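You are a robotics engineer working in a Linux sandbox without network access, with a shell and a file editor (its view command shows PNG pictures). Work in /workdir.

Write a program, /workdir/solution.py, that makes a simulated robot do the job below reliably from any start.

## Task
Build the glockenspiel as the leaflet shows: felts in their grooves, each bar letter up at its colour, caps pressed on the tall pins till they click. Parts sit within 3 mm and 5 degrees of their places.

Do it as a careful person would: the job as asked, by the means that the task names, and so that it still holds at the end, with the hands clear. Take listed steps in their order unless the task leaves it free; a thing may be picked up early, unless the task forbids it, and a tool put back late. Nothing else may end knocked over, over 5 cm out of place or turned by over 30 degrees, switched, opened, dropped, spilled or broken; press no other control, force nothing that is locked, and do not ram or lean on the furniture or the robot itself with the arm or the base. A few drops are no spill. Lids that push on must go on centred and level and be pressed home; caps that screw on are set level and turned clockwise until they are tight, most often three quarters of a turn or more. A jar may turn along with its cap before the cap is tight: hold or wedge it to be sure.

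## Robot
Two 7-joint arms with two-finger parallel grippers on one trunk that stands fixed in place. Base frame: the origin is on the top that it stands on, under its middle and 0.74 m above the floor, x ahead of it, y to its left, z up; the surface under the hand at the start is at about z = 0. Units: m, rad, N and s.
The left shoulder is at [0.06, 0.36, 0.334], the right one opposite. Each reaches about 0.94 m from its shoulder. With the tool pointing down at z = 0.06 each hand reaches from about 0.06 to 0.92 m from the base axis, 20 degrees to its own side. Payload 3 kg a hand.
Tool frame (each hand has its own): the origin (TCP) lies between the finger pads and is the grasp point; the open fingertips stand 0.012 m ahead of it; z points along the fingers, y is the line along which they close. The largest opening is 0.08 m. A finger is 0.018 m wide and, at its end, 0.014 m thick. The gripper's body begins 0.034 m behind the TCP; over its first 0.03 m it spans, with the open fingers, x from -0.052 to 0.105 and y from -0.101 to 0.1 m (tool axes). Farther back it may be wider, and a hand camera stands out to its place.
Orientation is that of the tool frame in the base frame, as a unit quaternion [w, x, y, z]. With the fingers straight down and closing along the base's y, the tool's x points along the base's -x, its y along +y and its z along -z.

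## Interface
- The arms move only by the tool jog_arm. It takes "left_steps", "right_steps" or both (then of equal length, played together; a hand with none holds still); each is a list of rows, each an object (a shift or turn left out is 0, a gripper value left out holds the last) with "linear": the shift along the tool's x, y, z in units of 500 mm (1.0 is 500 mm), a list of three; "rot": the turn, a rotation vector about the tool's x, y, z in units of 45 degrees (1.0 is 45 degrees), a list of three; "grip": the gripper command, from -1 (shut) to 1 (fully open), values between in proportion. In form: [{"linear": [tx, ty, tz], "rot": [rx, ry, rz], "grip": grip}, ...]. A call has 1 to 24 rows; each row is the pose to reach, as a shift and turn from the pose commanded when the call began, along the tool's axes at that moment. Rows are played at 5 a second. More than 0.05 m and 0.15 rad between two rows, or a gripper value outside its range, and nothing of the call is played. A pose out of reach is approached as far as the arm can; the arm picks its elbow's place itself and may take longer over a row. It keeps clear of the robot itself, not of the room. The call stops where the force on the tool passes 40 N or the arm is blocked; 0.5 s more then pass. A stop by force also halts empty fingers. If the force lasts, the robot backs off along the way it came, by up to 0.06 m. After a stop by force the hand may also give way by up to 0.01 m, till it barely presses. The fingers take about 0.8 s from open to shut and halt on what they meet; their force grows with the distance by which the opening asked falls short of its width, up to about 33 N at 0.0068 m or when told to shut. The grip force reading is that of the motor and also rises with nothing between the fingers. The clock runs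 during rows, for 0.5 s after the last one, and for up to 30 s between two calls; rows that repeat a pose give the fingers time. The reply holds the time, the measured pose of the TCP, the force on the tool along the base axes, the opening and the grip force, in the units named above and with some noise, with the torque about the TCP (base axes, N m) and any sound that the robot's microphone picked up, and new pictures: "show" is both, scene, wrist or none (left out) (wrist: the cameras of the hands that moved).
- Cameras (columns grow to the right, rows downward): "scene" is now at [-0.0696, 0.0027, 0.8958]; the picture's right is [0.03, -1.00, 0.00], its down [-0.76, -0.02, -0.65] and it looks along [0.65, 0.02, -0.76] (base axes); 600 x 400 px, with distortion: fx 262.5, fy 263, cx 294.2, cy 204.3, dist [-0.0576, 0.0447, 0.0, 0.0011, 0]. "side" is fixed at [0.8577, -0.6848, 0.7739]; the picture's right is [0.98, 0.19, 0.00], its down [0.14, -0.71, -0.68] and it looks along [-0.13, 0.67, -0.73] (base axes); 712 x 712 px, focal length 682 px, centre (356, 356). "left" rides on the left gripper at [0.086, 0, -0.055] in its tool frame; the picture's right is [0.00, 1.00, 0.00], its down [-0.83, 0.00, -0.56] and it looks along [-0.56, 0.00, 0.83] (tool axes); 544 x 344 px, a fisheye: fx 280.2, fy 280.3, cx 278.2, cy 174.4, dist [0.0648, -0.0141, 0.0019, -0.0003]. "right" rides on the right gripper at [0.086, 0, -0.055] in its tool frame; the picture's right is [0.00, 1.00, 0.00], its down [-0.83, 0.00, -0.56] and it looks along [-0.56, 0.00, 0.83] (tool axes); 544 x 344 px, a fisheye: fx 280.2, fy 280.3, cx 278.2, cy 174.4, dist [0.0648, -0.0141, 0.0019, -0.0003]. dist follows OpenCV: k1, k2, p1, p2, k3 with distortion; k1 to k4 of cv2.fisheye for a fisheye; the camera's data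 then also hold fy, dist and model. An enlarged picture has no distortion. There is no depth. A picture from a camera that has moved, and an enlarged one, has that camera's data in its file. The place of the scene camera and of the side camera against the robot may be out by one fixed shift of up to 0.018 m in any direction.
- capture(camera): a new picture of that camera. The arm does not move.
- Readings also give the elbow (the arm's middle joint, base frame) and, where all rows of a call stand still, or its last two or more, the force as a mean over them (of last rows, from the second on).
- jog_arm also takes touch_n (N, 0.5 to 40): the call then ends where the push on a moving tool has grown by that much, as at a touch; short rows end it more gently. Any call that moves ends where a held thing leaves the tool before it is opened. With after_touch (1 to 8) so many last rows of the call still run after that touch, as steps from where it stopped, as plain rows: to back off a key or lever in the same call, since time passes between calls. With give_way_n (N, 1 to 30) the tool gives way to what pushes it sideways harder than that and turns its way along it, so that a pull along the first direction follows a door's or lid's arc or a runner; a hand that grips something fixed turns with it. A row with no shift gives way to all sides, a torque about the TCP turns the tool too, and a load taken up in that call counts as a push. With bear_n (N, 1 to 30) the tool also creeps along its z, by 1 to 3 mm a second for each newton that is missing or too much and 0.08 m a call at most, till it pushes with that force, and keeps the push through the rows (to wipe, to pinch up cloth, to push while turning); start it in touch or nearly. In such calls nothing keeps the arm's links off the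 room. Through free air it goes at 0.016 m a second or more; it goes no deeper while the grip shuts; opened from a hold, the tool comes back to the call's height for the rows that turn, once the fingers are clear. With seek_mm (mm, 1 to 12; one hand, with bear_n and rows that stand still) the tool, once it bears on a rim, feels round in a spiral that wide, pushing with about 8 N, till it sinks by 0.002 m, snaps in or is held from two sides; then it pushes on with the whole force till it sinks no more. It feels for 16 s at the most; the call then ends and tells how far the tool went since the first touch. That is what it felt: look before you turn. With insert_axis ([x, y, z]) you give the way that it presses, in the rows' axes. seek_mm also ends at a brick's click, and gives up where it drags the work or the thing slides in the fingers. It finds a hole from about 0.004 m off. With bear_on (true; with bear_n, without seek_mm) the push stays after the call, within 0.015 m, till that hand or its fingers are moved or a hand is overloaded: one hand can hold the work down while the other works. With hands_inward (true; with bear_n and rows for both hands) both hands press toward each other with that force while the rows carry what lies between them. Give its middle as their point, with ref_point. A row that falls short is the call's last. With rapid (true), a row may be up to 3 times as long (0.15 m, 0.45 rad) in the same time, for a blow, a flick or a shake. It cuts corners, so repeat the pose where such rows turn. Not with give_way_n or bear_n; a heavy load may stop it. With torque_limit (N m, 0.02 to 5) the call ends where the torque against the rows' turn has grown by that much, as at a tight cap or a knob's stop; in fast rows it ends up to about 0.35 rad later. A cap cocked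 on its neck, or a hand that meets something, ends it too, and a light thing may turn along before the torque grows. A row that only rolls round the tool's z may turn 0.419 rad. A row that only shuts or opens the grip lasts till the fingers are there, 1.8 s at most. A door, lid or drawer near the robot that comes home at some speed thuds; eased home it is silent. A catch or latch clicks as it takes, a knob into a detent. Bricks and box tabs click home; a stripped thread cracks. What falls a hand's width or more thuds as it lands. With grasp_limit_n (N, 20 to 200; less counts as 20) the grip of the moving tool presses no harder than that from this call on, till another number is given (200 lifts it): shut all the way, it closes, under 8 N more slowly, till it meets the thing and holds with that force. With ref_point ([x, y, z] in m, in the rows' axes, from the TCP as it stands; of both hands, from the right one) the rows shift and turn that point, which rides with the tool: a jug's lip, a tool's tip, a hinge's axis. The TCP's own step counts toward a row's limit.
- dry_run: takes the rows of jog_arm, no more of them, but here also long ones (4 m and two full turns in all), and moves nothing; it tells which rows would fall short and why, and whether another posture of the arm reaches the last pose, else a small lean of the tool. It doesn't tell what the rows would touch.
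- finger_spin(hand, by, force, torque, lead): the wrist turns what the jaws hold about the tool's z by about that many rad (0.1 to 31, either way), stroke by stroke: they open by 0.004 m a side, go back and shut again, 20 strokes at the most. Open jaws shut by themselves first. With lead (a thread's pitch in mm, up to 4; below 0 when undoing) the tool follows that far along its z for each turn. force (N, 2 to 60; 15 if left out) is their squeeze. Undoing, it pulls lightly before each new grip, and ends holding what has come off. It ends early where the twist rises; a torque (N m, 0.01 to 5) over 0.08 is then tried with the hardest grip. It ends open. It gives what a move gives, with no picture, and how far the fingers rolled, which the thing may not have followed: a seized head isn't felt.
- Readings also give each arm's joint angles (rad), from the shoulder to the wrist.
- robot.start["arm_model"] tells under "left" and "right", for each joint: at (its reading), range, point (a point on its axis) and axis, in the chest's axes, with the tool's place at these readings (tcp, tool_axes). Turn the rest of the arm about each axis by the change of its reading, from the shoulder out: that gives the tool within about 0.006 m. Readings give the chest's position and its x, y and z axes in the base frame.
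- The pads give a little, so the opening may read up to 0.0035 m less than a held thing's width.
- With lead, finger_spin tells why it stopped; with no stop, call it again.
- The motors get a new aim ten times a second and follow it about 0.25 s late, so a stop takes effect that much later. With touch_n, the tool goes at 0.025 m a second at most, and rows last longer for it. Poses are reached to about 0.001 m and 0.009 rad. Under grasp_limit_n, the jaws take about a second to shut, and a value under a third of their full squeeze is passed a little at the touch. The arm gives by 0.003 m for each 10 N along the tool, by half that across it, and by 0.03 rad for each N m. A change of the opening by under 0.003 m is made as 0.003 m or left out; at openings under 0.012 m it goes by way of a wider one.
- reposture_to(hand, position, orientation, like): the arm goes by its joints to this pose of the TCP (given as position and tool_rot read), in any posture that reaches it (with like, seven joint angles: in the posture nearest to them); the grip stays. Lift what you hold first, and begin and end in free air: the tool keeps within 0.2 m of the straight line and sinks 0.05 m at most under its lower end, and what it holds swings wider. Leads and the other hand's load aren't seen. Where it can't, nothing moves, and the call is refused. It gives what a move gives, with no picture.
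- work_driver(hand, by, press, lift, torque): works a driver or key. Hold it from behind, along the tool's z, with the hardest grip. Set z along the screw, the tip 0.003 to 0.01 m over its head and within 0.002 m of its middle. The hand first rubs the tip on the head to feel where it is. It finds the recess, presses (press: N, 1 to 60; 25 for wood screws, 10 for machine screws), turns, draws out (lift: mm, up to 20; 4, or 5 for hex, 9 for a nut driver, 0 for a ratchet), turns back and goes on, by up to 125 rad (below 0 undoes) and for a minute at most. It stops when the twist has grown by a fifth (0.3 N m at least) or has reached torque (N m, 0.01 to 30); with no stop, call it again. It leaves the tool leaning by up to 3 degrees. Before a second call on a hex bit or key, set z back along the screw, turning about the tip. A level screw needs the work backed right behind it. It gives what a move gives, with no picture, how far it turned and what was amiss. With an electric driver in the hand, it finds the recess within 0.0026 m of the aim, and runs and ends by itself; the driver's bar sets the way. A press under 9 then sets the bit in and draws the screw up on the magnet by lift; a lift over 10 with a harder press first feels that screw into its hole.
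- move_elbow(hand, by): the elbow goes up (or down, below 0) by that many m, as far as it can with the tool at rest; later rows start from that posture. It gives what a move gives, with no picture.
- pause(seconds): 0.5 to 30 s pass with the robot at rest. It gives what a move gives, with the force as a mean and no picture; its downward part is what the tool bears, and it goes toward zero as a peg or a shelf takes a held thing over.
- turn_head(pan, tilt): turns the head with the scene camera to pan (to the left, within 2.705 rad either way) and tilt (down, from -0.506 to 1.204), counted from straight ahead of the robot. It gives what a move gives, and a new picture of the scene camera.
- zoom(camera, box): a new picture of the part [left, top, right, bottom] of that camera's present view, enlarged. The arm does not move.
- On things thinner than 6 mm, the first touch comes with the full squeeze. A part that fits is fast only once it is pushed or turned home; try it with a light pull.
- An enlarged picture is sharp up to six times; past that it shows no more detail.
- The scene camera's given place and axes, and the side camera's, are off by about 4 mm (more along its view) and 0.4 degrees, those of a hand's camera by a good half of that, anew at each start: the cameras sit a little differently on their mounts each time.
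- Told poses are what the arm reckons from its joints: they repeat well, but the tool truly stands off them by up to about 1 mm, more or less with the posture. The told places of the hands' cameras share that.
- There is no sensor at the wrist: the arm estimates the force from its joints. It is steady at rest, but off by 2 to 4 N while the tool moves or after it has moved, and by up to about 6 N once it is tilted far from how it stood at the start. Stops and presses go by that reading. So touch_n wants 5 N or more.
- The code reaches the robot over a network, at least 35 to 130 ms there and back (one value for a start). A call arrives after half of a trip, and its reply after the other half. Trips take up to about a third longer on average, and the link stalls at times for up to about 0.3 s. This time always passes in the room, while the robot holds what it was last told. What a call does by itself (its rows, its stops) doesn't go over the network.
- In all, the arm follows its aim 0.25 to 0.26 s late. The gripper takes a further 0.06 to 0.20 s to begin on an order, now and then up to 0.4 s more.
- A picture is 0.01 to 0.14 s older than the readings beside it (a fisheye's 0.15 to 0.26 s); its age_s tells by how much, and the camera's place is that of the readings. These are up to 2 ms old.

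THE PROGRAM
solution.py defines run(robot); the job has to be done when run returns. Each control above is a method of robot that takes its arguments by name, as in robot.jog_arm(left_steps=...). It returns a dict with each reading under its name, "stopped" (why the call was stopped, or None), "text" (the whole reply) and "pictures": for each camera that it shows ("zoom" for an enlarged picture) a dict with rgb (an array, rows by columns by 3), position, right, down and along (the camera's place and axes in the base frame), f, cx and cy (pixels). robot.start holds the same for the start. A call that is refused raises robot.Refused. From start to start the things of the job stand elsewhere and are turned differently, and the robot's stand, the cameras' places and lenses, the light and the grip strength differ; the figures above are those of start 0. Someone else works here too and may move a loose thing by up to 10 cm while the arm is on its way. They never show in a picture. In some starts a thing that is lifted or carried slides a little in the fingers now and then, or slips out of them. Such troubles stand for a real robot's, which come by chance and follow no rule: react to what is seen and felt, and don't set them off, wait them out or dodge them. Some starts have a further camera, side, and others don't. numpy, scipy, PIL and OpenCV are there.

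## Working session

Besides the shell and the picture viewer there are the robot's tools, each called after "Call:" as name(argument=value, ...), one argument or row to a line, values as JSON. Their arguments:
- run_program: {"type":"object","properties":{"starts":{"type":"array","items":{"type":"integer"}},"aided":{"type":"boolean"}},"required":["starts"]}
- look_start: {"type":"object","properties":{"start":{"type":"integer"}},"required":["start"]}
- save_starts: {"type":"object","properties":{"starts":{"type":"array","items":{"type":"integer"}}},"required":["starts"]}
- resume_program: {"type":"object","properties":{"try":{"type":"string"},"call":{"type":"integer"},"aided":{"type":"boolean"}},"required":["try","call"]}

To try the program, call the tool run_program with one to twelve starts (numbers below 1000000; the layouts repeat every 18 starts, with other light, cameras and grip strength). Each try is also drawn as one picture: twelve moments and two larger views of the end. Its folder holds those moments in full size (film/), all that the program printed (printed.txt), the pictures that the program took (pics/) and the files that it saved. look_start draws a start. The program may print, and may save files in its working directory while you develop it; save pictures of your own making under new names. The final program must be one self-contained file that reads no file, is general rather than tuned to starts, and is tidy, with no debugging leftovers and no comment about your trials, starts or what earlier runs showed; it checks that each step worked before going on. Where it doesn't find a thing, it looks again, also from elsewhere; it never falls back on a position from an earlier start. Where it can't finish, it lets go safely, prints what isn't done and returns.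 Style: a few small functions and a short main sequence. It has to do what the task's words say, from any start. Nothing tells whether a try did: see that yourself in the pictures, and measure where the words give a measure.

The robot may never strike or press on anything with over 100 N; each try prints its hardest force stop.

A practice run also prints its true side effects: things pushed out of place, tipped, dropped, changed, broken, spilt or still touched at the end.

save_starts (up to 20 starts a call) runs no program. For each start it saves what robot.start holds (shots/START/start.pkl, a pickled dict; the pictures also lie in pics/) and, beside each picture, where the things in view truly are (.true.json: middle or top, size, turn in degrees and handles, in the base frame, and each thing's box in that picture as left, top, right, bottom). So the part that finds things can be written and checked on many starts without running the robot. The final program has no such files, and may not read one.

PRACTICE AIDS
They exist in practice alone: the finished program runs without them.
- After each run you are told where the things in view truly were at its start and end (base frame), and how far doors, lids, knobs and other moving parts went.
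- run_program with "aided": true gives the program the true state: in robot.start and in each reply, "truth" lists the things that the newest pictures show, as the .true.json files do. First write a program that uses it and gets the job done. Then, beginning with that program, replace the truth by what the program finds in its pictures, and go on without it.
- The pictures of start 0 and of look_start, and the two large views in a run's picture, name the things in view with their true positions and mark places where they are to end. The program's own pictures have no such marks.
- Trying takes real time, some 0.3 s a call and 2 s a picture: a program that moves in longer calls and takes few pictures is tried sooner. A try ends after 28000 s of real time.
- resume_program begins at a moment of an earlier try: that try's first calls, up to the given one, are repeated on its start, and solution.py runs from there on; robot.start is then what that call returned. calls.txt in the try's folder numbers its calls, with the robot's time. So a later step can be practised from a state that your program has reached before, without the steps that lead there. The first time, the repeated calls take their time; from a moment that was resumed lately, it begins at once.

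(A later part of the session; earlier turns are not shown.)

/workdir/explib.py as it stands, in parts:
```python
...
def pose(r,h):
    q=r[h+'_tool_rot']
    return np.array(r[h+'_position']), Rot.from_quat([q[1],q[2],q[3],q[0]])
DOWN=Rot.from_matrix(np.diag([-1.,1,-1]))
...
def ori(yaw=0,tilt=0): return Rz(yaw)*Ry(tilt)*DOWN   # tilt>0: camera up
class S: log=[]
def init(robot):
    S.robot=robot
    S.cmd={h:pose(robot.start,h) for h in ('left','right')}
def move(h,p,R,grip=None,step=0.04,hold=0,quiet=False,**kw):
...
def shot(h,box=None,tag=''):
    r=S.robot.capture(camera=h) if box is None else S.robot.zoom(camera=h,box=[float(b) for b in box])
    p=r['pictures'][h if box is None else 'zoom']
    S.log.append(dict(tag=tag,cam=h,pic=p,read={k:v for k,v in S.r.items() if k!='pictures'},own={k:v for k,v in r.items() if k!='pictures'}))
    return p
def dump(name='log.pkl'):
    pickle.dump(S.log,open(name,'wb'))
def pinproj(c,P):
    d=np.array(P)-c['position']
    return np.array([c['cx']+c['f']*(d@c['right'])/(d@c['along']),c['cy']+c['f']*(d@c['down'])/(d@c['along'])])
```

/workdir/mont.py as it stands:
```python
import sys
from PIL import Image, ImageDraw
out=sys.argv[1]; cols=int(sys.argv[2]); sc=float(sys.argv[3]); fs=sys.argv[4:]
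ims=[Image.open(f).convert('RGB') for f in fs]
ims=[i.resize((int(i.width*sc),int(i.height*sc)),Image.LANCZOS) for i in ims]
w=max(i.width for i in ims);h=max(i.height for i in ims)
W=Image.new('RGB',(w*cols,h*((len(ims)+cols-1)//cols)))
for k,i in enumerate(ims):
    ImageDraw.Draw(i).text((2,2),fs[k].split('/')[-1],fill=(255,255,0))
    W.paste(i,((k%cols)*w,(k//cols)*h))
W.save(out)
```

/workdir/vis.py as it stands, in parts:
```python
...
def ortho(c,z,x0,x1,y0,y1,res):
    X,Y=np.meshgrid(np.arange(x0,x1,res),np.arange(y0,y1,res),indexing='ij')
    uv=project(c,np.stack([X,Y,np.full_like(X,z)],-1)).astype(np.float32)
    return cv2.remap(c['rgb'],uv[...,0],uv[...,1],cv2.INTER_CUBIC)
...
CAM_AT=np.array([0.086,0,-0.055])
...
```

View /workdir/tmp/m1.png

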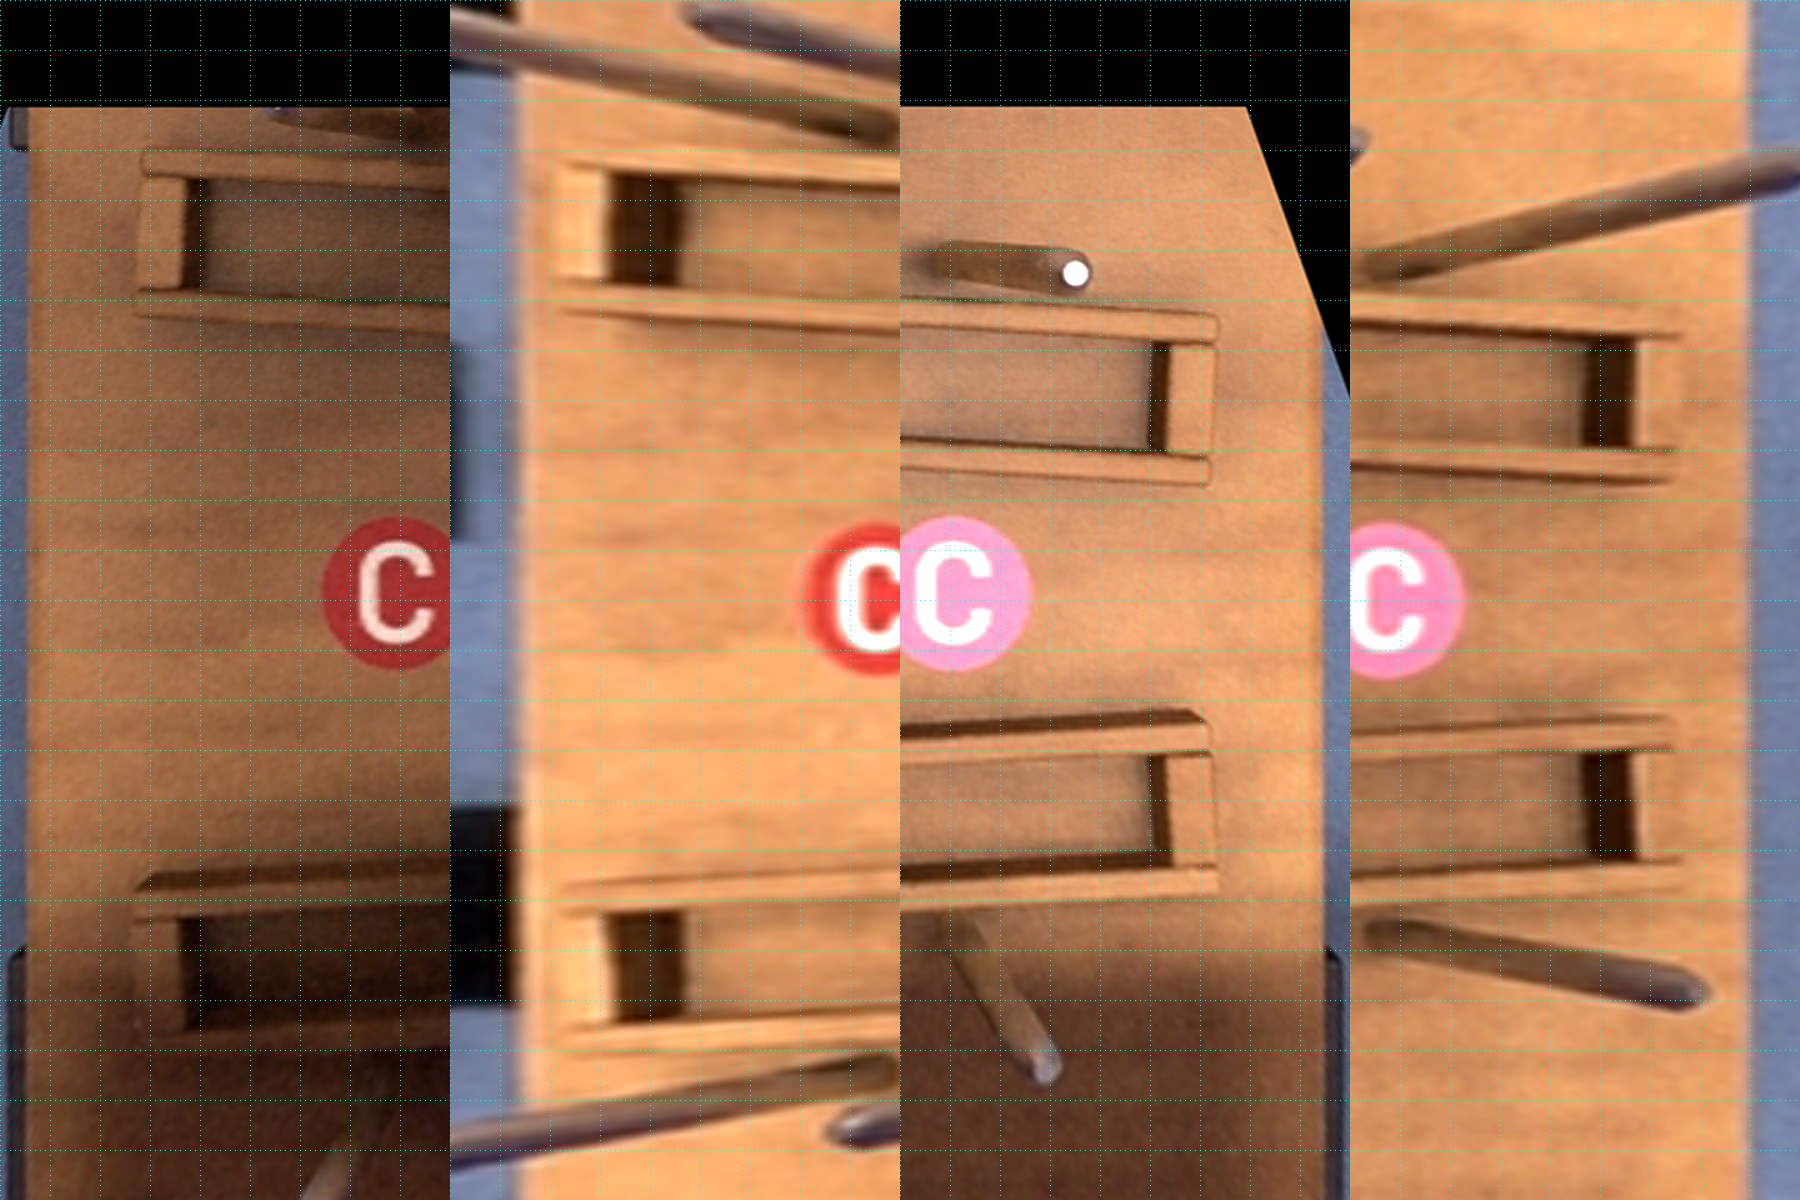

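```bash
cd /workdir
cat > e3.py <<'EOF'
def wait(h,n=1):
    for i in range(n):
        r=S.robot.pause(seconds=0.5); S.r=r
        pm,Rm=pose(r,h); p,R=S.cmd[h]
        print('   pause err',np.round((pm-p)*1000,1),np.round((Rm*R.inv()).as_rotvec(degrees=True),2),r[h+'_ft_force'],r[h+'_width'])
def g(w): return w/0.04-1
def truth(r,key):
    print([(t['name'],t['centre'],t['yaw'],t['tilt']) for t in r.get('truth',{}).get('things',[]) if key in t['name']] if isinstance(r.get('truth'),dict) else [(t['name'],t['centre'],t['yaw'],t['tilt']) for t in r.get('truth',[]) if key in t['name']])
def run(robot):
    init(robot)
    h='right'
    move('left',[0.55,0.45,0.35],DOWN)
    move(h,[0.722,0.01,0.10],ori(90),grip=g(0.026)); wait(h,3)
    for d in ([0.0003,0,0],[0.0003,0,0],[-0.0003,0,0],[0,0.0003,0],[0,-0.0003,0]):
        move(h,S.cmd[h][0]+d,ori(90)); wait(h)
    for y in (90.15,90.3,90.15,90):
        move(h,[0.722,0.01,0.10],ori(y)); wait(h)
    shot(h,None,'felt')
    move(h,[0.722,0.01,0.031],ori(90),step=0.02); wait(h)
    r=move(h,[0.722,0.01,0.031],ori(90),grip=-1); wait(h); print(r['text'][-300:])
    move(h,[0.722,0.01,0.10],ori(90),step=0.02); wait(h)
    shot(h,None,'felt held')
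    shot(h,[122,0,422,300],'felt held')
    side=robot.start['pictures']['side']
    def sideshot(p,w):
        p=np.array(p); u=pinproj(side,p); k=side['f']/np.linalg.norm(side['position']-p)
        shot('side',[u[0]-w*k,u[1]-w*k,u[0]+w*k,u[1]+w*k],'side')
    sideshot([0.722,0.01,0.09],0.15)
    a=-np.degrees(np.arctan(1/18))
    P=np.array([0.5943-0.0285,0.0095,0.0])
    move(h,P+[0,0,0.10],ori(90+a)); wait(h)
    move(h,P+[0,0,0.066],ori(90+a),step=0.01); wait(h)
    shot(h,None,'felt over'); shot(h,[122,0,422,300],'felt over')
    r=move(h,P+[0,0,0.054],ori(90+a),step=0.002,touch_n=6); wait(h); print(r['text'][-300:])
    shot(h,[122,0,422,300],'felt in'); sideshot(P+[0,0,0.04],0.12)
    move(h,S.cmd[h][0],S.cmd[h][1],grip=g(0.018))
    move(h,P+[0,0,0.12],ori(90),step=0.02); wait(h)
    shot(h,[122,0,422,300],'felt after')
    # cap
    c=np.array([0.742,-0.239,0.019])
    for yw in (19,):
        move(h,c+[0,0,0.06],ori(yw),grip=g(0.03)); wait(h)
        p=shot(h,[190,60,370,240],'cap')
    # bar
    B=np.array([0.63,-0.28,0.033])
    move(h,B+[0,0,0.07],ori(90),grip=g(0.04)); wait(h)
    shot(h,None,'bar')
    move(h,B,ori(90),step=0.02); wait(h)
    move(h,B,ori(90),grip=-1); wait(h)
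    move(h,B+[0,0,0.07],ori(90),step=0.02); wait(h)
    shot(h,[122,0,422,300],'bar held')
    P=np.array([0.5943,0.0095-0.126,0.0])
    move(h,P+[0,0,0.10],ori(0)); wait(h)
    move(h,P+[0,0,0.087],ori(0),step=0.01); wait(h)
    shot(h,None,'bar over'); shot(h,[122,0,422,300],'bar over'); sideshot(P+[0,0,0.07],0.08)
    r=move(h,P+[0,0,0.066],ori(0),step=0.002,touch_n=6); wait(h); print(r['text'][-300:])
    shot(h,[122,0,422,300],'bar in'); sideshot(P+[0,0,0.07],0.08)
    move(h,S.cmd[h][0],S.cmd[h][1],grip=g(0.03))
    move(h,P+[0,0,0.12],ori(0),step=0.02); wait(h)
    shot(h,[122,0,422,300],'bar after')
    dump()
EOF
cat explib.py e3.py > solution.py
```

```text
(no output)
```

Call:
run_program(
  starts=[9],
)

```text
start 9: the program ran to its end; ended at 75 s after 75 calls; force stops 0; side effects: none; picture: runs/005_start9/film.png
truly, at the start (base frame, m): felt strip middle [0.722, 0.01, 0.019], turned 90.0 degrees; felt strip middle [0.769, 0.01, 0.019], turned 90.0 degrees; low c chime bar middle [0.63, -0.28, 0.024], turned 180.0 degrees; d chime bar middle [0.52, -0.28, 0.024], turned 180.0 degrees; e chime bar middle [0.685, -0.28, 0.024], turned 180.0 degrees; f chime bar middle [0.575, -0.28, 0.024], turned 180.0 degrees; g chime bar middle [0.63, 0.3, 0.024], turned 180.0 degrees; a chime bar middle [0.52, 0.3, 0.024], turned 180.0 degrees; b chime bar middle [0.685, 0.3, 0.024], turned 180.0 degrees; high c chime bar middle [0.575, 0.3, 0.024], turned 180.0 degrees; pin cap middle [0.742, -0.239, 0.019], turned -71.0 degrees; pin cap middle [0.719, -0.274, 0.019], turned 122.0 degrees; pin cap middle [0.814, -0.362, 0.009], turned 19.0 degrees; pin cap middle [0.817, -0.401, 0.007], turned -134.0 degrees; pin cap middle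 [0.758, 0.21, 0.021], turned -90.0 degrees; pin cap middle [0.817, 0.239, 0.007], turned -99.0 degrees
truly, at the end (base frame, m): felt strip middle [0.566, 0.01, 0.045], turned 87.0 degrees; felt strip middle [0.769, 0.01, 0.019], turned 90.0 degrees; low c chime bar middle [0.595, -0.117, 0.051], turned 90.0 degrees; d chime bar middle [0.52, -0.28, 0.024], turned 180.0 degrees; e chime bar middle [0.685, -0.28, 0.024], turned 180.0 degrees; f chime bar middle [0.575, -0.28, 0.024], turned 180.0 degrees; g chime bar middle [0.63, 0.3, 0.024], turned 180.0 degrees; a chime bar middle [0.52, 0.3, 0.024], turned 180.0 degrees; b chime bar middle [0.685, 0.3, 0.024], turned 180.0 degrees; high c chime bar middle [0.575, 0.3, 0.024], turned 180.0 degrees; pin cap middle [0.739, -0.155, 0.019], turned 171.0 degrees; pin cap middle [0.716, -0.276, 0.019], turned -149.0 degrees; pin cap middle [0.814, -0.362, 0.009], turned 19.0 degrees; pin cap middle [0.817, -0.401, 0.007], turned -134.0 degrees; pin cap middle [0.758, 0.21, 0.021], turned -90.0 degrees; pin cap middle [0.817, 0.239, 0.007], turned -99.0 degrees
; the commanded pose now lies on the row's line, as far along as the tool got
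right [0.5656 0.0095 0.057 ] None err [0.1 0.1 0. ] [0. 0. 0.] F [2.3, -0.7, 1.2] w 0.0182 0.1 t 42.9
right [0.5658 0.0095 0.12  ] None err [-0.3 -0.1  0. ] [ 0.08 -0.24 -0.16] F [1.9, -0.5, 0.1] w 0.0182 0.1 t 44.3
   pause err [-0.4  0.1 -0.1] [ 0.08 -0.24 -0.16] [1.9, -0.6, 0.1] 0.0182
right [ 0.742 -0.239  0.079] None err [-0.4  0.   1.2] [-0.21 -0.15 -0.11] F [2.6, -2.6, -0.4] w 0.0302 0.0 t 47.9
   pause err [-0.8  0.1  1. ] [-0.32 -0.17  0.11] [2.4, -2.3, -0.3] 0.0302
right [ 0.63  -0.28   0.103] None err [-0.9 -0.2  0.1] [-0.32 -0.16  0.  ] F [3.0, -1.5, 0.6] w 0.0403 0.1 t 51.6
   pause err [-0.9 -0.1  0.5] [-0.32 -0.16 -0.32] [3.0, -1.5, 0.5] 0.0403
right [ 0.63  -0.28   0.033] None err [ 0.  -0.3  0.7] [-0.32 -0.16 -0.16] F [1.5, -2.4, 1.4] w 0.0403 0.1 t 54.2
   pause err [-0.3 -0.6  0.7] [-0.32 -0.16 -0.32] [1.5, -2.5, 1.3] 0.0403
right [ 0.63  -0.28   0.033] None err [-0.3 -0.6  0.7] [-0.32 -0.16 -0.32] F [1.6, -2.4, 1.2] w 0.0232 24.0 t 56.3
   pause err [-0.3 -0.6  0.7] [-0.32 -0.16 -0.32] [1.1, -2.6, 1.9] 0.0232
right [ 0.63  -0.28   0.103] None err [-0.6 -0.4  0.7] [-0.32 -0.16 -0.32] F [1.8, -2.7, 0.1] w 0.0232 23.9 t 58.8
   pause err [-0.4 -0.5  0.6] [-0.32 -0.16 -0.32] [1.9, -2.7, 0.2] 0.0232
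right [ 0.5943 -0.1165  0.1   ] None err [-0.6  0.   0.2] [-0.11 -0.46  0.23] F [1.8, -2.9, 0.0] w 0.0232 23.8 t 63.3
   pause err [-0.7 -0.1  0.4] [-0.11 -0.46  0.23] [2.1, -2.2, -0.1] 0.0232
right [ 0.5943 -0.1165  0.087 ] None err [ 0.3 -0.1  0.2] [-0.11 -0.46  0.23] F [0.4, -2.1, 0.9] w 0.0232 23.7 t 65.4
   pause err [ 0.1 -0.2  0.3] [-0.11 -0.46  0.23] [0.3, -2.0, 0.9] 0.0232
right [ 0.5943 -0.1165  0.066 ] None err [-0.1  0.   0.4] [-0.11 -0.46  0.23] F [0.8, -1.7, 1.3] w 0.0232 24.7 t 69.7
   pause err [-0.1  0.   0.5] [-0.11 -0.46  0.23] [0.6, -1.5, 1.2] 0.0232
nt angles: [0.361, 0.541, 0.063, 2.073, -0.073, 0.524, 0.476]
right_elbow: [0.2761, -0.273, 0.5631]
right joints allow a turn about the tool's z of: [2.269, -4.712]
chest position: [0.0002, 0.0001, 0.334]
chest axes: [[1.0, 0.0, 0.0], [0.0, 1.0, 0.0], [0.0, 0.0, 1.0]]
head pan, tilt: [-0.017, 0.895]
right [ 0.5943 -0.1165  0.066 ] None err [-0.1  0.   0.4] [-0.11 -0.34 -0.34] F [0.2, -1.6, 2.3] w 0.0302 0.2 t 72.6
right [ 0.5943 -0.1165  0.12  ] None err [-0.8  0.1  0.3] [-0.11 -0.34 -0.34] F [0.3, -2.2, -1.6] w 0.0302 0.2 t 73.8
   pause err [-0.7  0.2  0.1] [-0.11 -0.34 -0.34] [0.5, -2.0, -1.4] 0.0302
```

```bash
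cd /workdir; head -62 runs/005_start9/printed.txt | grep -v "^chest\|elbow\|^head\|joints allow" | cut -c1-220; python3 mont.py tmp/m1.png 4 0.85 $(ls runs/005_start9/pics/*zoom*.png | head -12)
```

```text
left [0.55 0.45 0.35] None err [0.1 0.3 0.5] [-0.11  0.    0.  ] F [0.6, -1.3, 0.0] w 0.08 0.0 t 1.8
right [0.722 0.01  0.1  ] None err [-0.3  0.1  0.4] [-0.08  0.24  0.08] F [1.5, -0.2, 1.9] w 0.0256 0.1 t 4.8
   pause err [-0.7 -0.1  0. ] [ 0.    0.16 -0.16] [0.8, -0.4, 1.3] 0.0256
   pause err [-0.7 -0.1  0. ] [ 0.    0.16 -0.16] [0.8, -0.4, 1.2] 0.0256
   pause err [-0.7 -0.1  0. ] [ 0.    0.16 -0.16] [0.7, -0.4, 1.3] 0.0256
right [0.7223 0.01   0.1   ] None err [ 0.2 -0.2  0. ] [ 0.    0.16 -0.16] F [-0.4, -0.4, 1.0] w 0.0256 0.1 t 9.0
   pause err [ 0.2 -0.2  0. ] [ 0.    0.16 -0.16] [-0.4, -0.4, 1.2] 0.0256
right [0.7226 0.01   0.1   ] None err [-0.1 -0.2  0. ] [ 0.    0.16 -0.16] F [-0.3, -0.4, 1.3] w 0.0256 0.0 t 10.9
   pause err [-0.1 -0.2  0. ] [ 0.    0.16 -0.16] [-0.4, -0.5, 1.1] 0.0256
right [0.7223 0.01   0.1   ] None err [ 0.2 -0.2  0. ] [ 0.    0.16 -0.16] F [-0.2, -0.3, 1.1] w 0.0256 0.0 t 12.8
   pause err [ 0.2 -0.2  0. ] [ 0.    0.16 -0.16] [-0.4, -0.4, 1.4] 0.0256
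right [0.7223 0.0103 0.1   ] None err [ 0.2 -0.5  0. ] [ 0.    0.16 -0.16] F [-0.3, -0.3, 1.1] w 0.0256 0.1 t 14.7
   pause err [ 0.2 -0.5  0. ] [ 0.    0.16 -0.16] [-0.2, -0.3, 1.0] 0.0256
right [0.7223 0.01   0.1   ] None err [ 0.2 -0.2  0. ] [ 0.    0.16 -0.16] F [-0.3, -0.4, 1.2] w 0.0256 0.2 t 16.6
   pause err [ 0.2 -0.2  0. ] [ 0.    0.16 -0.16] [-0.3, -0.2, 1.1] 0.0256
right [0.722 0.01  0.1  ] None err [ 0.5 -0.2  0. ] [-0.    0.16 -0.31] F [-0.3, -0.2, 1.0] w 0.0256 0.0 t 18.5
   pause err [ 0.5 -0.2  0. ] [-0.    0.16 -0.31] [-0.2, -0.2, 1.2] 0.0256
right [0.722 0.01  0.1  ] None err [ 0.5 -0.3  0. ] [-0.    0.16  0.02] F [0.0, -0.7, 1.4] w 0.0256 0.0 t 20.4
   pause err [ 0.5 -0.2 -0.1] [-0.    0.16  0.02] [0.0, -0.7, 1.4] 0.0256
right [0.722 0.01  0.1  ] None err [ 0.5 -0.2  0. ] [-0.    0.16  0.17] F [0.1, -0.7, 1.4] w 0.0256 0.0 t 22.3
   pause err [ 0.5 -0.2 -0.1] [-0.    0.16  0.17] [0.1, -0.7, 1.4] 0.0256
right [0.722 0.01  0.1  ] None err [-0.6 -0.1 -0.2] [ 0.    0.16 -0.16] F [0.1, -1.2, 0.3] w 0.0256 0.0 t 24.2
   pause err [-0.6 -0.1 -0.1] [ 0.    0.16 -0.16] [0.2, -1.3, 0.4] 0.0256
right [0.722 0.01  0.031] None err [-0.3 -0.1  0.8] [ 0.    0.16 -0.16] F [2.6, -0.3, 1.0] w 0.0256 0.0 t 26.8
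   pause err [-0.4 -0.1  0.2] [ 0.    0.16 -0.16] [2.2, -0.7, 0.5] 0.0256
right [0.722 0.01  0.031] None err [-0.5 -0.1  0.2] [ 0.    0.16 -0.16] F [2.2, -0.8, 0.6] w 0.0084 23.6 t 29.1
   pause err [-0.4 -0.1  0.2] [ 0.    0.16 -0.16] [2.1, -0.9, 1.4] 0.0084
 angles: [0.323, 1.105, 0.286, 1.148, -0.318, 0.932, -0.922]
right [0.722 0.01  0.1  ] None err [-0.1 -0.4  0.1] [ 0.    0.32 -0.16] F [3.0, -0.5, -0.4] w 0.0084 23.8 t 31.7
   pause err [ 0.1 -0.1  0.2] [ 0.    0.16 -0.08] [2.9, -0.5, -0.3] 0.0084
right [0.5658 0.0095 0.1   ] None err [-0.6 -0.6  0.5] [0.25 0.07 0.1 ] F [3.3, -0.7, 0.8] w 0.0084 24.1 t 34.5
   pause err [-0.2 -0.2  0.2] [0.25 0.24 0.18] [3.5, -1.4, 1.0] 0.0084
right [0.5658 0.0095 0.066 ] None err [-0.  -0.4 -0.1] [0.25 0.07 0.18] F [1.7, -1.5, 0.6] w 0.0084 24.1 t 37.0
   pause err [-0.  -0.6  0. ] [0.25 0.24 0.18] [1.7, -1.4, 0.2] 0.0084
right [0.5658 0.0095 0.054 ] stopped in row 7 (right hand): the force on the tool changed by as much as was asked; the commanded pose now lies on the row's line, as far along as the tool got err [-0.2  0.   3. ] [0.09 0.
   pause err [0.1 0.  0. ] [0. 0. 0.] [2.2, -0.8, 1.5] 0.0084
6]
stopped in row 7 (right hand): the force on the tool changed by as much as was asked; the commanded pose now lies on the row's line, as far along as the tool got
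right [0.5656 0.0095 0.057 ] None err [0.1 0.1 0. ] [0. 0. 0.] F [2.3, -0.7, 1.2] w 0.0182 0.1 t 42.9
right [0.5658 0.0095 0.12  ] None err [-0.3 -0.1  0. ] [ 0.08 -0.24 -0.16] F [1.9, -0.5, 0.1] w 0.0182 0.1 t 44.3
   pause err [-0.4  0.1 -0.1] [ 0.08 -0.24 -0.16] [1.9, -0.6, 0.1] 0.0182
right [ 0.742 -0.239  0.079] None err [-0.4  0.   1.2] [-0.21 -0.15 -0.11] F [2.6, -2.6, -0.4] w 0.0302 0.0 t 47.9
   pause err [-0.8  0.1  1. ] [-0.32 -0.17  0.11] [2.4, -2.3, -0.3] 0.0302
right [ 0.63  -0.28   0.103] None err [-0.9 -0.2  0.1] [-0.32 -0.16  0.  ] F [3.0, -1.5, 0.6] w 0.0403 0.1 t 51.6
   pause err [-0.9 -0.1  0.5] [-0.32 -0.16 -0.32] [3.0, -1.5, 0.5] 0.0403
right [ 0.63  -0.28   0.033] None err [ 0.  -0.3  0.7] [-0.32 -0.16 -0.16] F [1.5, -2.4, 1.4] w 0.0403 0.1 t 54.2
   pause err [-0.3 -0.6  0.7] [-0.32 -0.16 -0.32] [1.5, -2.5, 1.3] 0.0403
right [ 0.63  -0.28   0.033] None err [-0.3 -0.6  0.7] [-0.32 -0.16 -0.32] F [1.6, -2.4, 1.2] w 0.0232 24.0 t 56.3
   pause err [-0.3 -0.6  0.7] [-0.32 -0.16 -0.32] [1.1, -2.6, 1.9] 0.0232
right [ 0.63  -0.28   0.103] None err [-0.6 -0.4  0.7] [-0.32 -0.16 -0.32] F [1.8, -2.7, 0.1] w 0.0232 23.9 t 58.8
   pause err [-0.4 -0.5  0.6] [-0.32 -0.16 -0.32] [1.9, -2.7, 0.2] 0.0232
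right [ 0.5943 -0.1165  0.1   ] None err [-0.6  0.   0.2] [-0.11 -0.46  0.23] F [1.8, -2.9, 0.0] w 0.0232 23.8 t 63.3
   pause err [-0.7 -0.1  0.4] [-0.11 -0.46  0.23] [2.1, -2.2, -0.1] 0.0232
right [ 0.5943 -0.1165  0.087 ] None err [ 0.3 -0.1  0.2] [-0.11 -0.46  0.23] F [0.4, -2.1, 0.9] w 0.0232 23.7 t 65.4
```

View /workdir/tmp/m1.png

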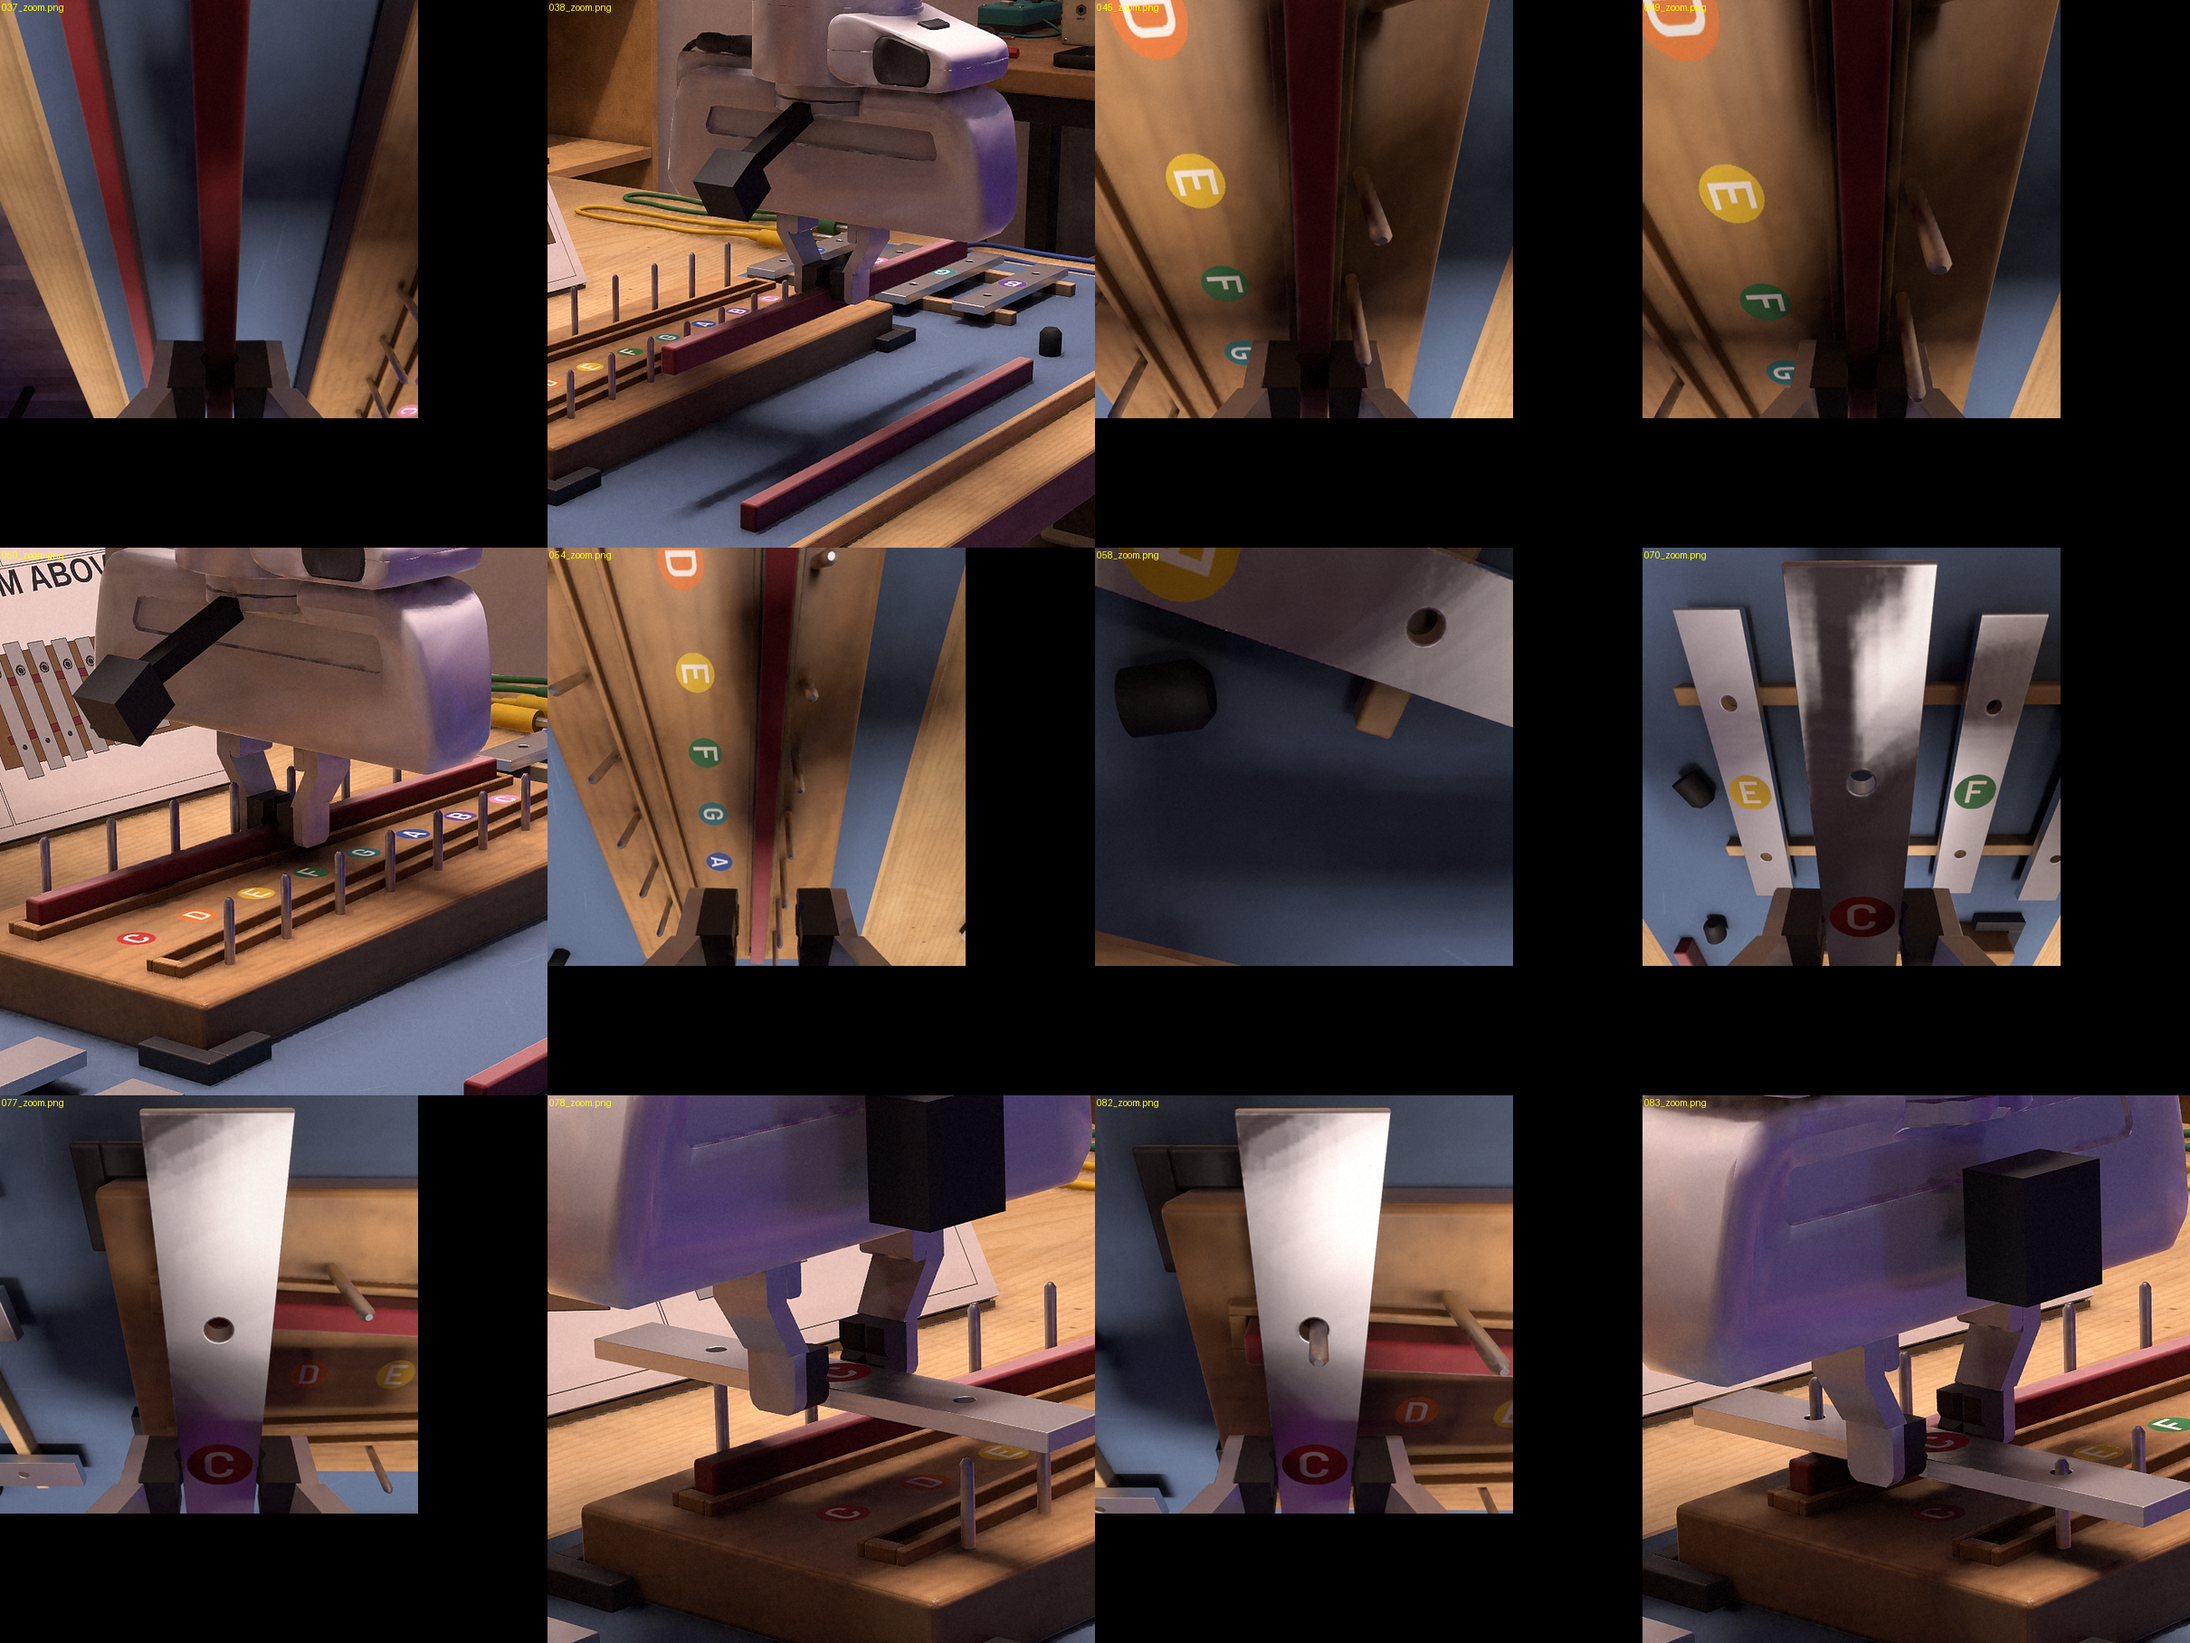

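```bash
cd /workdir
cat > a4.py <<'EOF'
from vis import *
np.set_printoptions(precision=4,suppress=True,linewidth=160)
for s in (0,1,5,9,12,17):
    st=pickle.load(open(f'shots/{s}/start.pkl','rb'))
    for h in ('left','right'):
        c=st['pictures'][h]; A=np.array(st['arm_model'][h]['tool_axes']); q=st[h+'_tool_rot']; R=Rot.from_quat([q[1],q[2],q[3],q[0]])
        print(s,h,R.inv().apply(c['position']-st[h+'_position']),R.inv().apply(c['along']),A@c['along'],c['f'],c['cx'],c['cy'],c['dist'],c['rgb'].shape)
st=pickle.load(open(f'shots/0/start.pkl','rb'))
ims=[ortho(st['pictures'][h],0.012,0.42,0.92,y0,y0+0.55,0.0007) for h,y0 in (('right',-0.54),('left',0.01))]
im=np.hstack(ims)
for k in np.arange(0,0.5,0.05): im[int(k/0.0007),::4]=(0,255,255)
for k in np.arange(0,1.1,0.05): im[::4,int(k/0.0007)]=(0,255,255)
Image.fromarray(im).save('tmp/m1.png')
EOF
python3 a4.py
```

```text
0 left [ 0.0864 -0.0013 -0.0546] [-0.5611 -0.0005  0.8277] [-0.5619 -0.      0.8271] 280.2 278.2 174.4 [ 0.0648 -0.0141  0.0019 -0.0003] (344, 544, 3)
0 right [ 0.0849  0.0006 -0.0549] [-0.5613 -0.0014  0.8276] [-0.5618 -0.0002  0.8273] 280.2 278.2 174.4 [ 0.0648 -0.0141  0.0019 -0.0003] (344, 544, 3)
1 left [ 0.0856 -0.0013 -0.0544] [-0.5611  0.0014  0.8277] [-0.5617  0.0005  0.8273] 280.2 278.2 174.4 [ 0.0648 -0.0141  0.0019 -0.0003] (344, 544, 3)
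1 right [ 0.0853  0.001  -0.0548] [-0.5617  0.0005  0.8273] [-0.5619  0.0003  0.8271] 280.2 278.2 174.4 [ 0.0648 -0.0141  0.0019 -0.0003] (344, 544, 3)
5 left [ 0.086   0.0012 -0.0548] [-0.5619  0.0002  0.8272] [-0.5625  0.0003  0.8268] 280.2 278.2 174.4 [ 0.0648 -0.0141  0.0019 -0.0003] (344, 544, 3)
5 right [ 0.0856 -0.0007 -0.0545] [-0.5631  0.0005  0.8264] [-0.5629  0.0004  0.8265] 280.2 278.2 174.4 [ 0.0648 -0.0141  0.0019 -0.0003] (344, 544, 3)
9 left [ 0.0855  0.0012 -0.0546] [-0.561   0.0004  0.8278] [-0.5614  0.0008  0.8275] 280.2 278.2 174.4 [ 0.0648 -0.0141  0.0019 -0.0003] (344, 544, 3)
9 right [ 0.0863 -0.0013 -0.0547] [-0.562   0.0011  0.8272] [-0.5619  0.0006  0.8273] 280.2 278.2 174.4 [ 0.0648 -0.0141  0.0019 -0.0003] (344, 544, 3)
12 left [ 0.0863 -0.0005 -0.0548] [-0.5607  0.0003  0.828 ] [-0.5617  0.      0.8274] 280.2 278.2 174.4 [ 0.0648 -0.0141  0.0019 -0.0003] (344, 544, 3)
12 right [ 0.085   0.0005 -0.0551] [-0.5611  0.0001  0.8277] [-0.5616  0.0002  0.8274] 280.2 278.2 174.4 [ 0.0648 -0.0141  0.0019 -0.0003] (344, 544, 3)
17 left [ 0.0855  0.0009 -0.0546] [-0.5625  0.001   0.8268] [-0.5624  0.0014  0.8269] 280.2 278.2 174.4 [ 0.0648 -0.0141  0.0019 -0.0003] (344, 544, 3)
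17 right [ 0.0859 -0.0006 -0.0546] [-0.562   0.0006  0.8272] [-0.5627  0.0015  0.8267] 280.2 278.2 174.4 [ 0.0648 -0.0141  0.0019 -0.0003] (344, 544, 3)
```

View /workdir/tmp/m1.png

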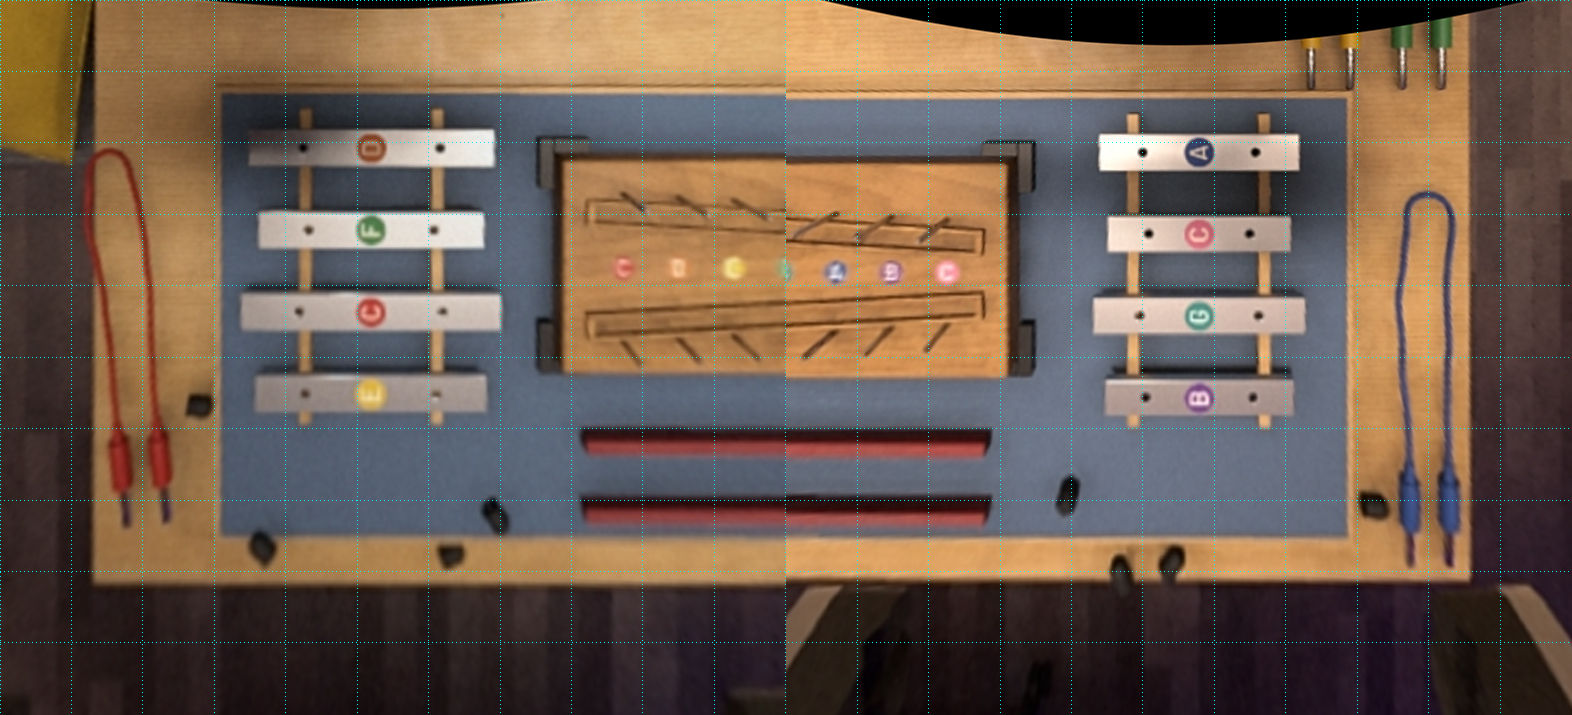

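```bash
cd /workdir; cat > a5.py <<'EOF'
from vis import *
np.set_printoptions(precision=2,suppress=True,linewidth=160)
for run in ('005_start9','004_start9'):
  for l in pickle.load(open(f'runs/{run}/log.pkl','rb')):
    if l['cam']!='right' or 'model' in l['pic']: continue
    c=l['pic']; r=l['read']; q=r['right_tool_rot']; R=Rot.from_quat([q[1],q[2],q[3],q[0]])
    d=R.inv().apply(c['position']-r['right_position'])-CAM_AT
    print(l['tag'],np.array(r['right_position']),R.as_euler('ZYX',degrees=True),'tool',d*1000,'base',R.apply(d)*1000)
EOF
python3 a5.py
```

```text
felt held [0.72 0.01 0.1 ] [-90.08  -0.   179.84] tool [0.5  0.43 0.1 ] base [-0.43 -0.5  -0.1 ]
felt over [0.57 0.01 0.07] [-93.     0.24 179.75] tool [0.4  0.41 0.04] base [-0.43 -0.38 -0.04]
felt in [0.57 0.01 0.06] [-93.08   0.07 179.75] tool [0.56 0.38 0.19] base [-0.41 -0.54 -0.19]
felt after [0.57 0.01 0.12] [ -90.16    0.08 -179.76] tool [0.72 0.42 0.37] base [-0.42 -0.72 -0.38]
cap [ 0.74 -0.24  0.08] [-160.89    0.06 -179.64] tool [ 0.45 -0.74  0.62] base [-0.18 -0.85 -0.61]
bar held [ 0.63 -0.28  0.1 ] [ -90.32   -0.32 -179.84] tool [ 0.91 -0.05  0.49] base [ 0.04 -0.91 -0.48]
bar over [ 0.59 -0.12  0.09] [-179.77    0.46 -179.88] tool [ 0.07 -0.76  0.21] base [-0.06 -0.76 -0.21]
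bar in [ 0.59 -0.12  0.07] [-179.77    0.46 -179.88] tool [-0.03 -0.66  0.31] base [ 0.04 -0.66 -0.31]
bar after [ 0.59 -0.12  0.12] [ 179.66    0.34 -179.89] tool [ 0.07 -1.23  0.08] base [-0.07 -1.23 -0.08]
frame [ 0.64 -0.07  0.14] [-179.88    0.23 -179.77] tool [ 0.18 -0.84  0.56] base [-0.18 -0.85 -0.56]
frame [0.64 0.01 0.14] [-179.89    0.23 -180.  ] tool [ 0.08 -1.43  0.16] base [-0.08 -1.43 -0.16]
frame [0.64 0.09 0.14] [-179.89    0.23 -180.  ] tool [-0.12 -0.83  0.06] base [ 0.12 -0.83 -0.06]
frame [0.7  0.01 0.14] [180.     0.23 179.89] tool [ 0.18 -0.89  0.25] base [-0.18 -0.89 -0.26]
frame [0.6  0.01 0.14] [-179.89    0.23  179.89] tool [ 0.08 -0.92  0.25] base [-0.08 -0.92 -0.26]
frame [0.6  0.01 0.16] [-179.88  -19.81  179.98] tool [ 0.09 -0.95  0.45] base [-0.23 -0.95 -0.39]
frame [0.6  0.02 0.14] [-134.87   -0.04 -179.89] tool [ 0.66 -0.25  0.07] base [-0.29 -0.65 -0.07]
frame [0.6  0.06 0.14] [-89.92   0.   179.84] tool [0.5  0.78 0.1 ] base [-0.78 -0.5  -0.1 ]
frame [ 0.6  -0.02  0.14] [-90.     0.   179.84] tool [0.6  0.36 0.1 ] base [-0.36 -0.6  -0.1 ]
frame [ 0.62 -0.    0.14] [-179.87    9.87 -179.87] tool [-0.04 -0.91  0.05] base [ 0.05 -0.91 -0.04]
frame [ 0.6  -0.02  0.14] [ 135.23    0.09 -179.79] tool [-0.73 -0.78  0.57] base [-0.03 -1.07 -0.57]
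frame [ 0.6  -0.04  0.14] [  90.     -0.08 -179.92] tool [-1.42 -0.18  0.42] base [-0.18 -1.42 -0.42]
frame [0.6  0.04 0.14] [  90.      0.   -179.84] tool [-1.2  -0.35  0.3 ] base [-0.36 -1.2  -0.3 ]
```

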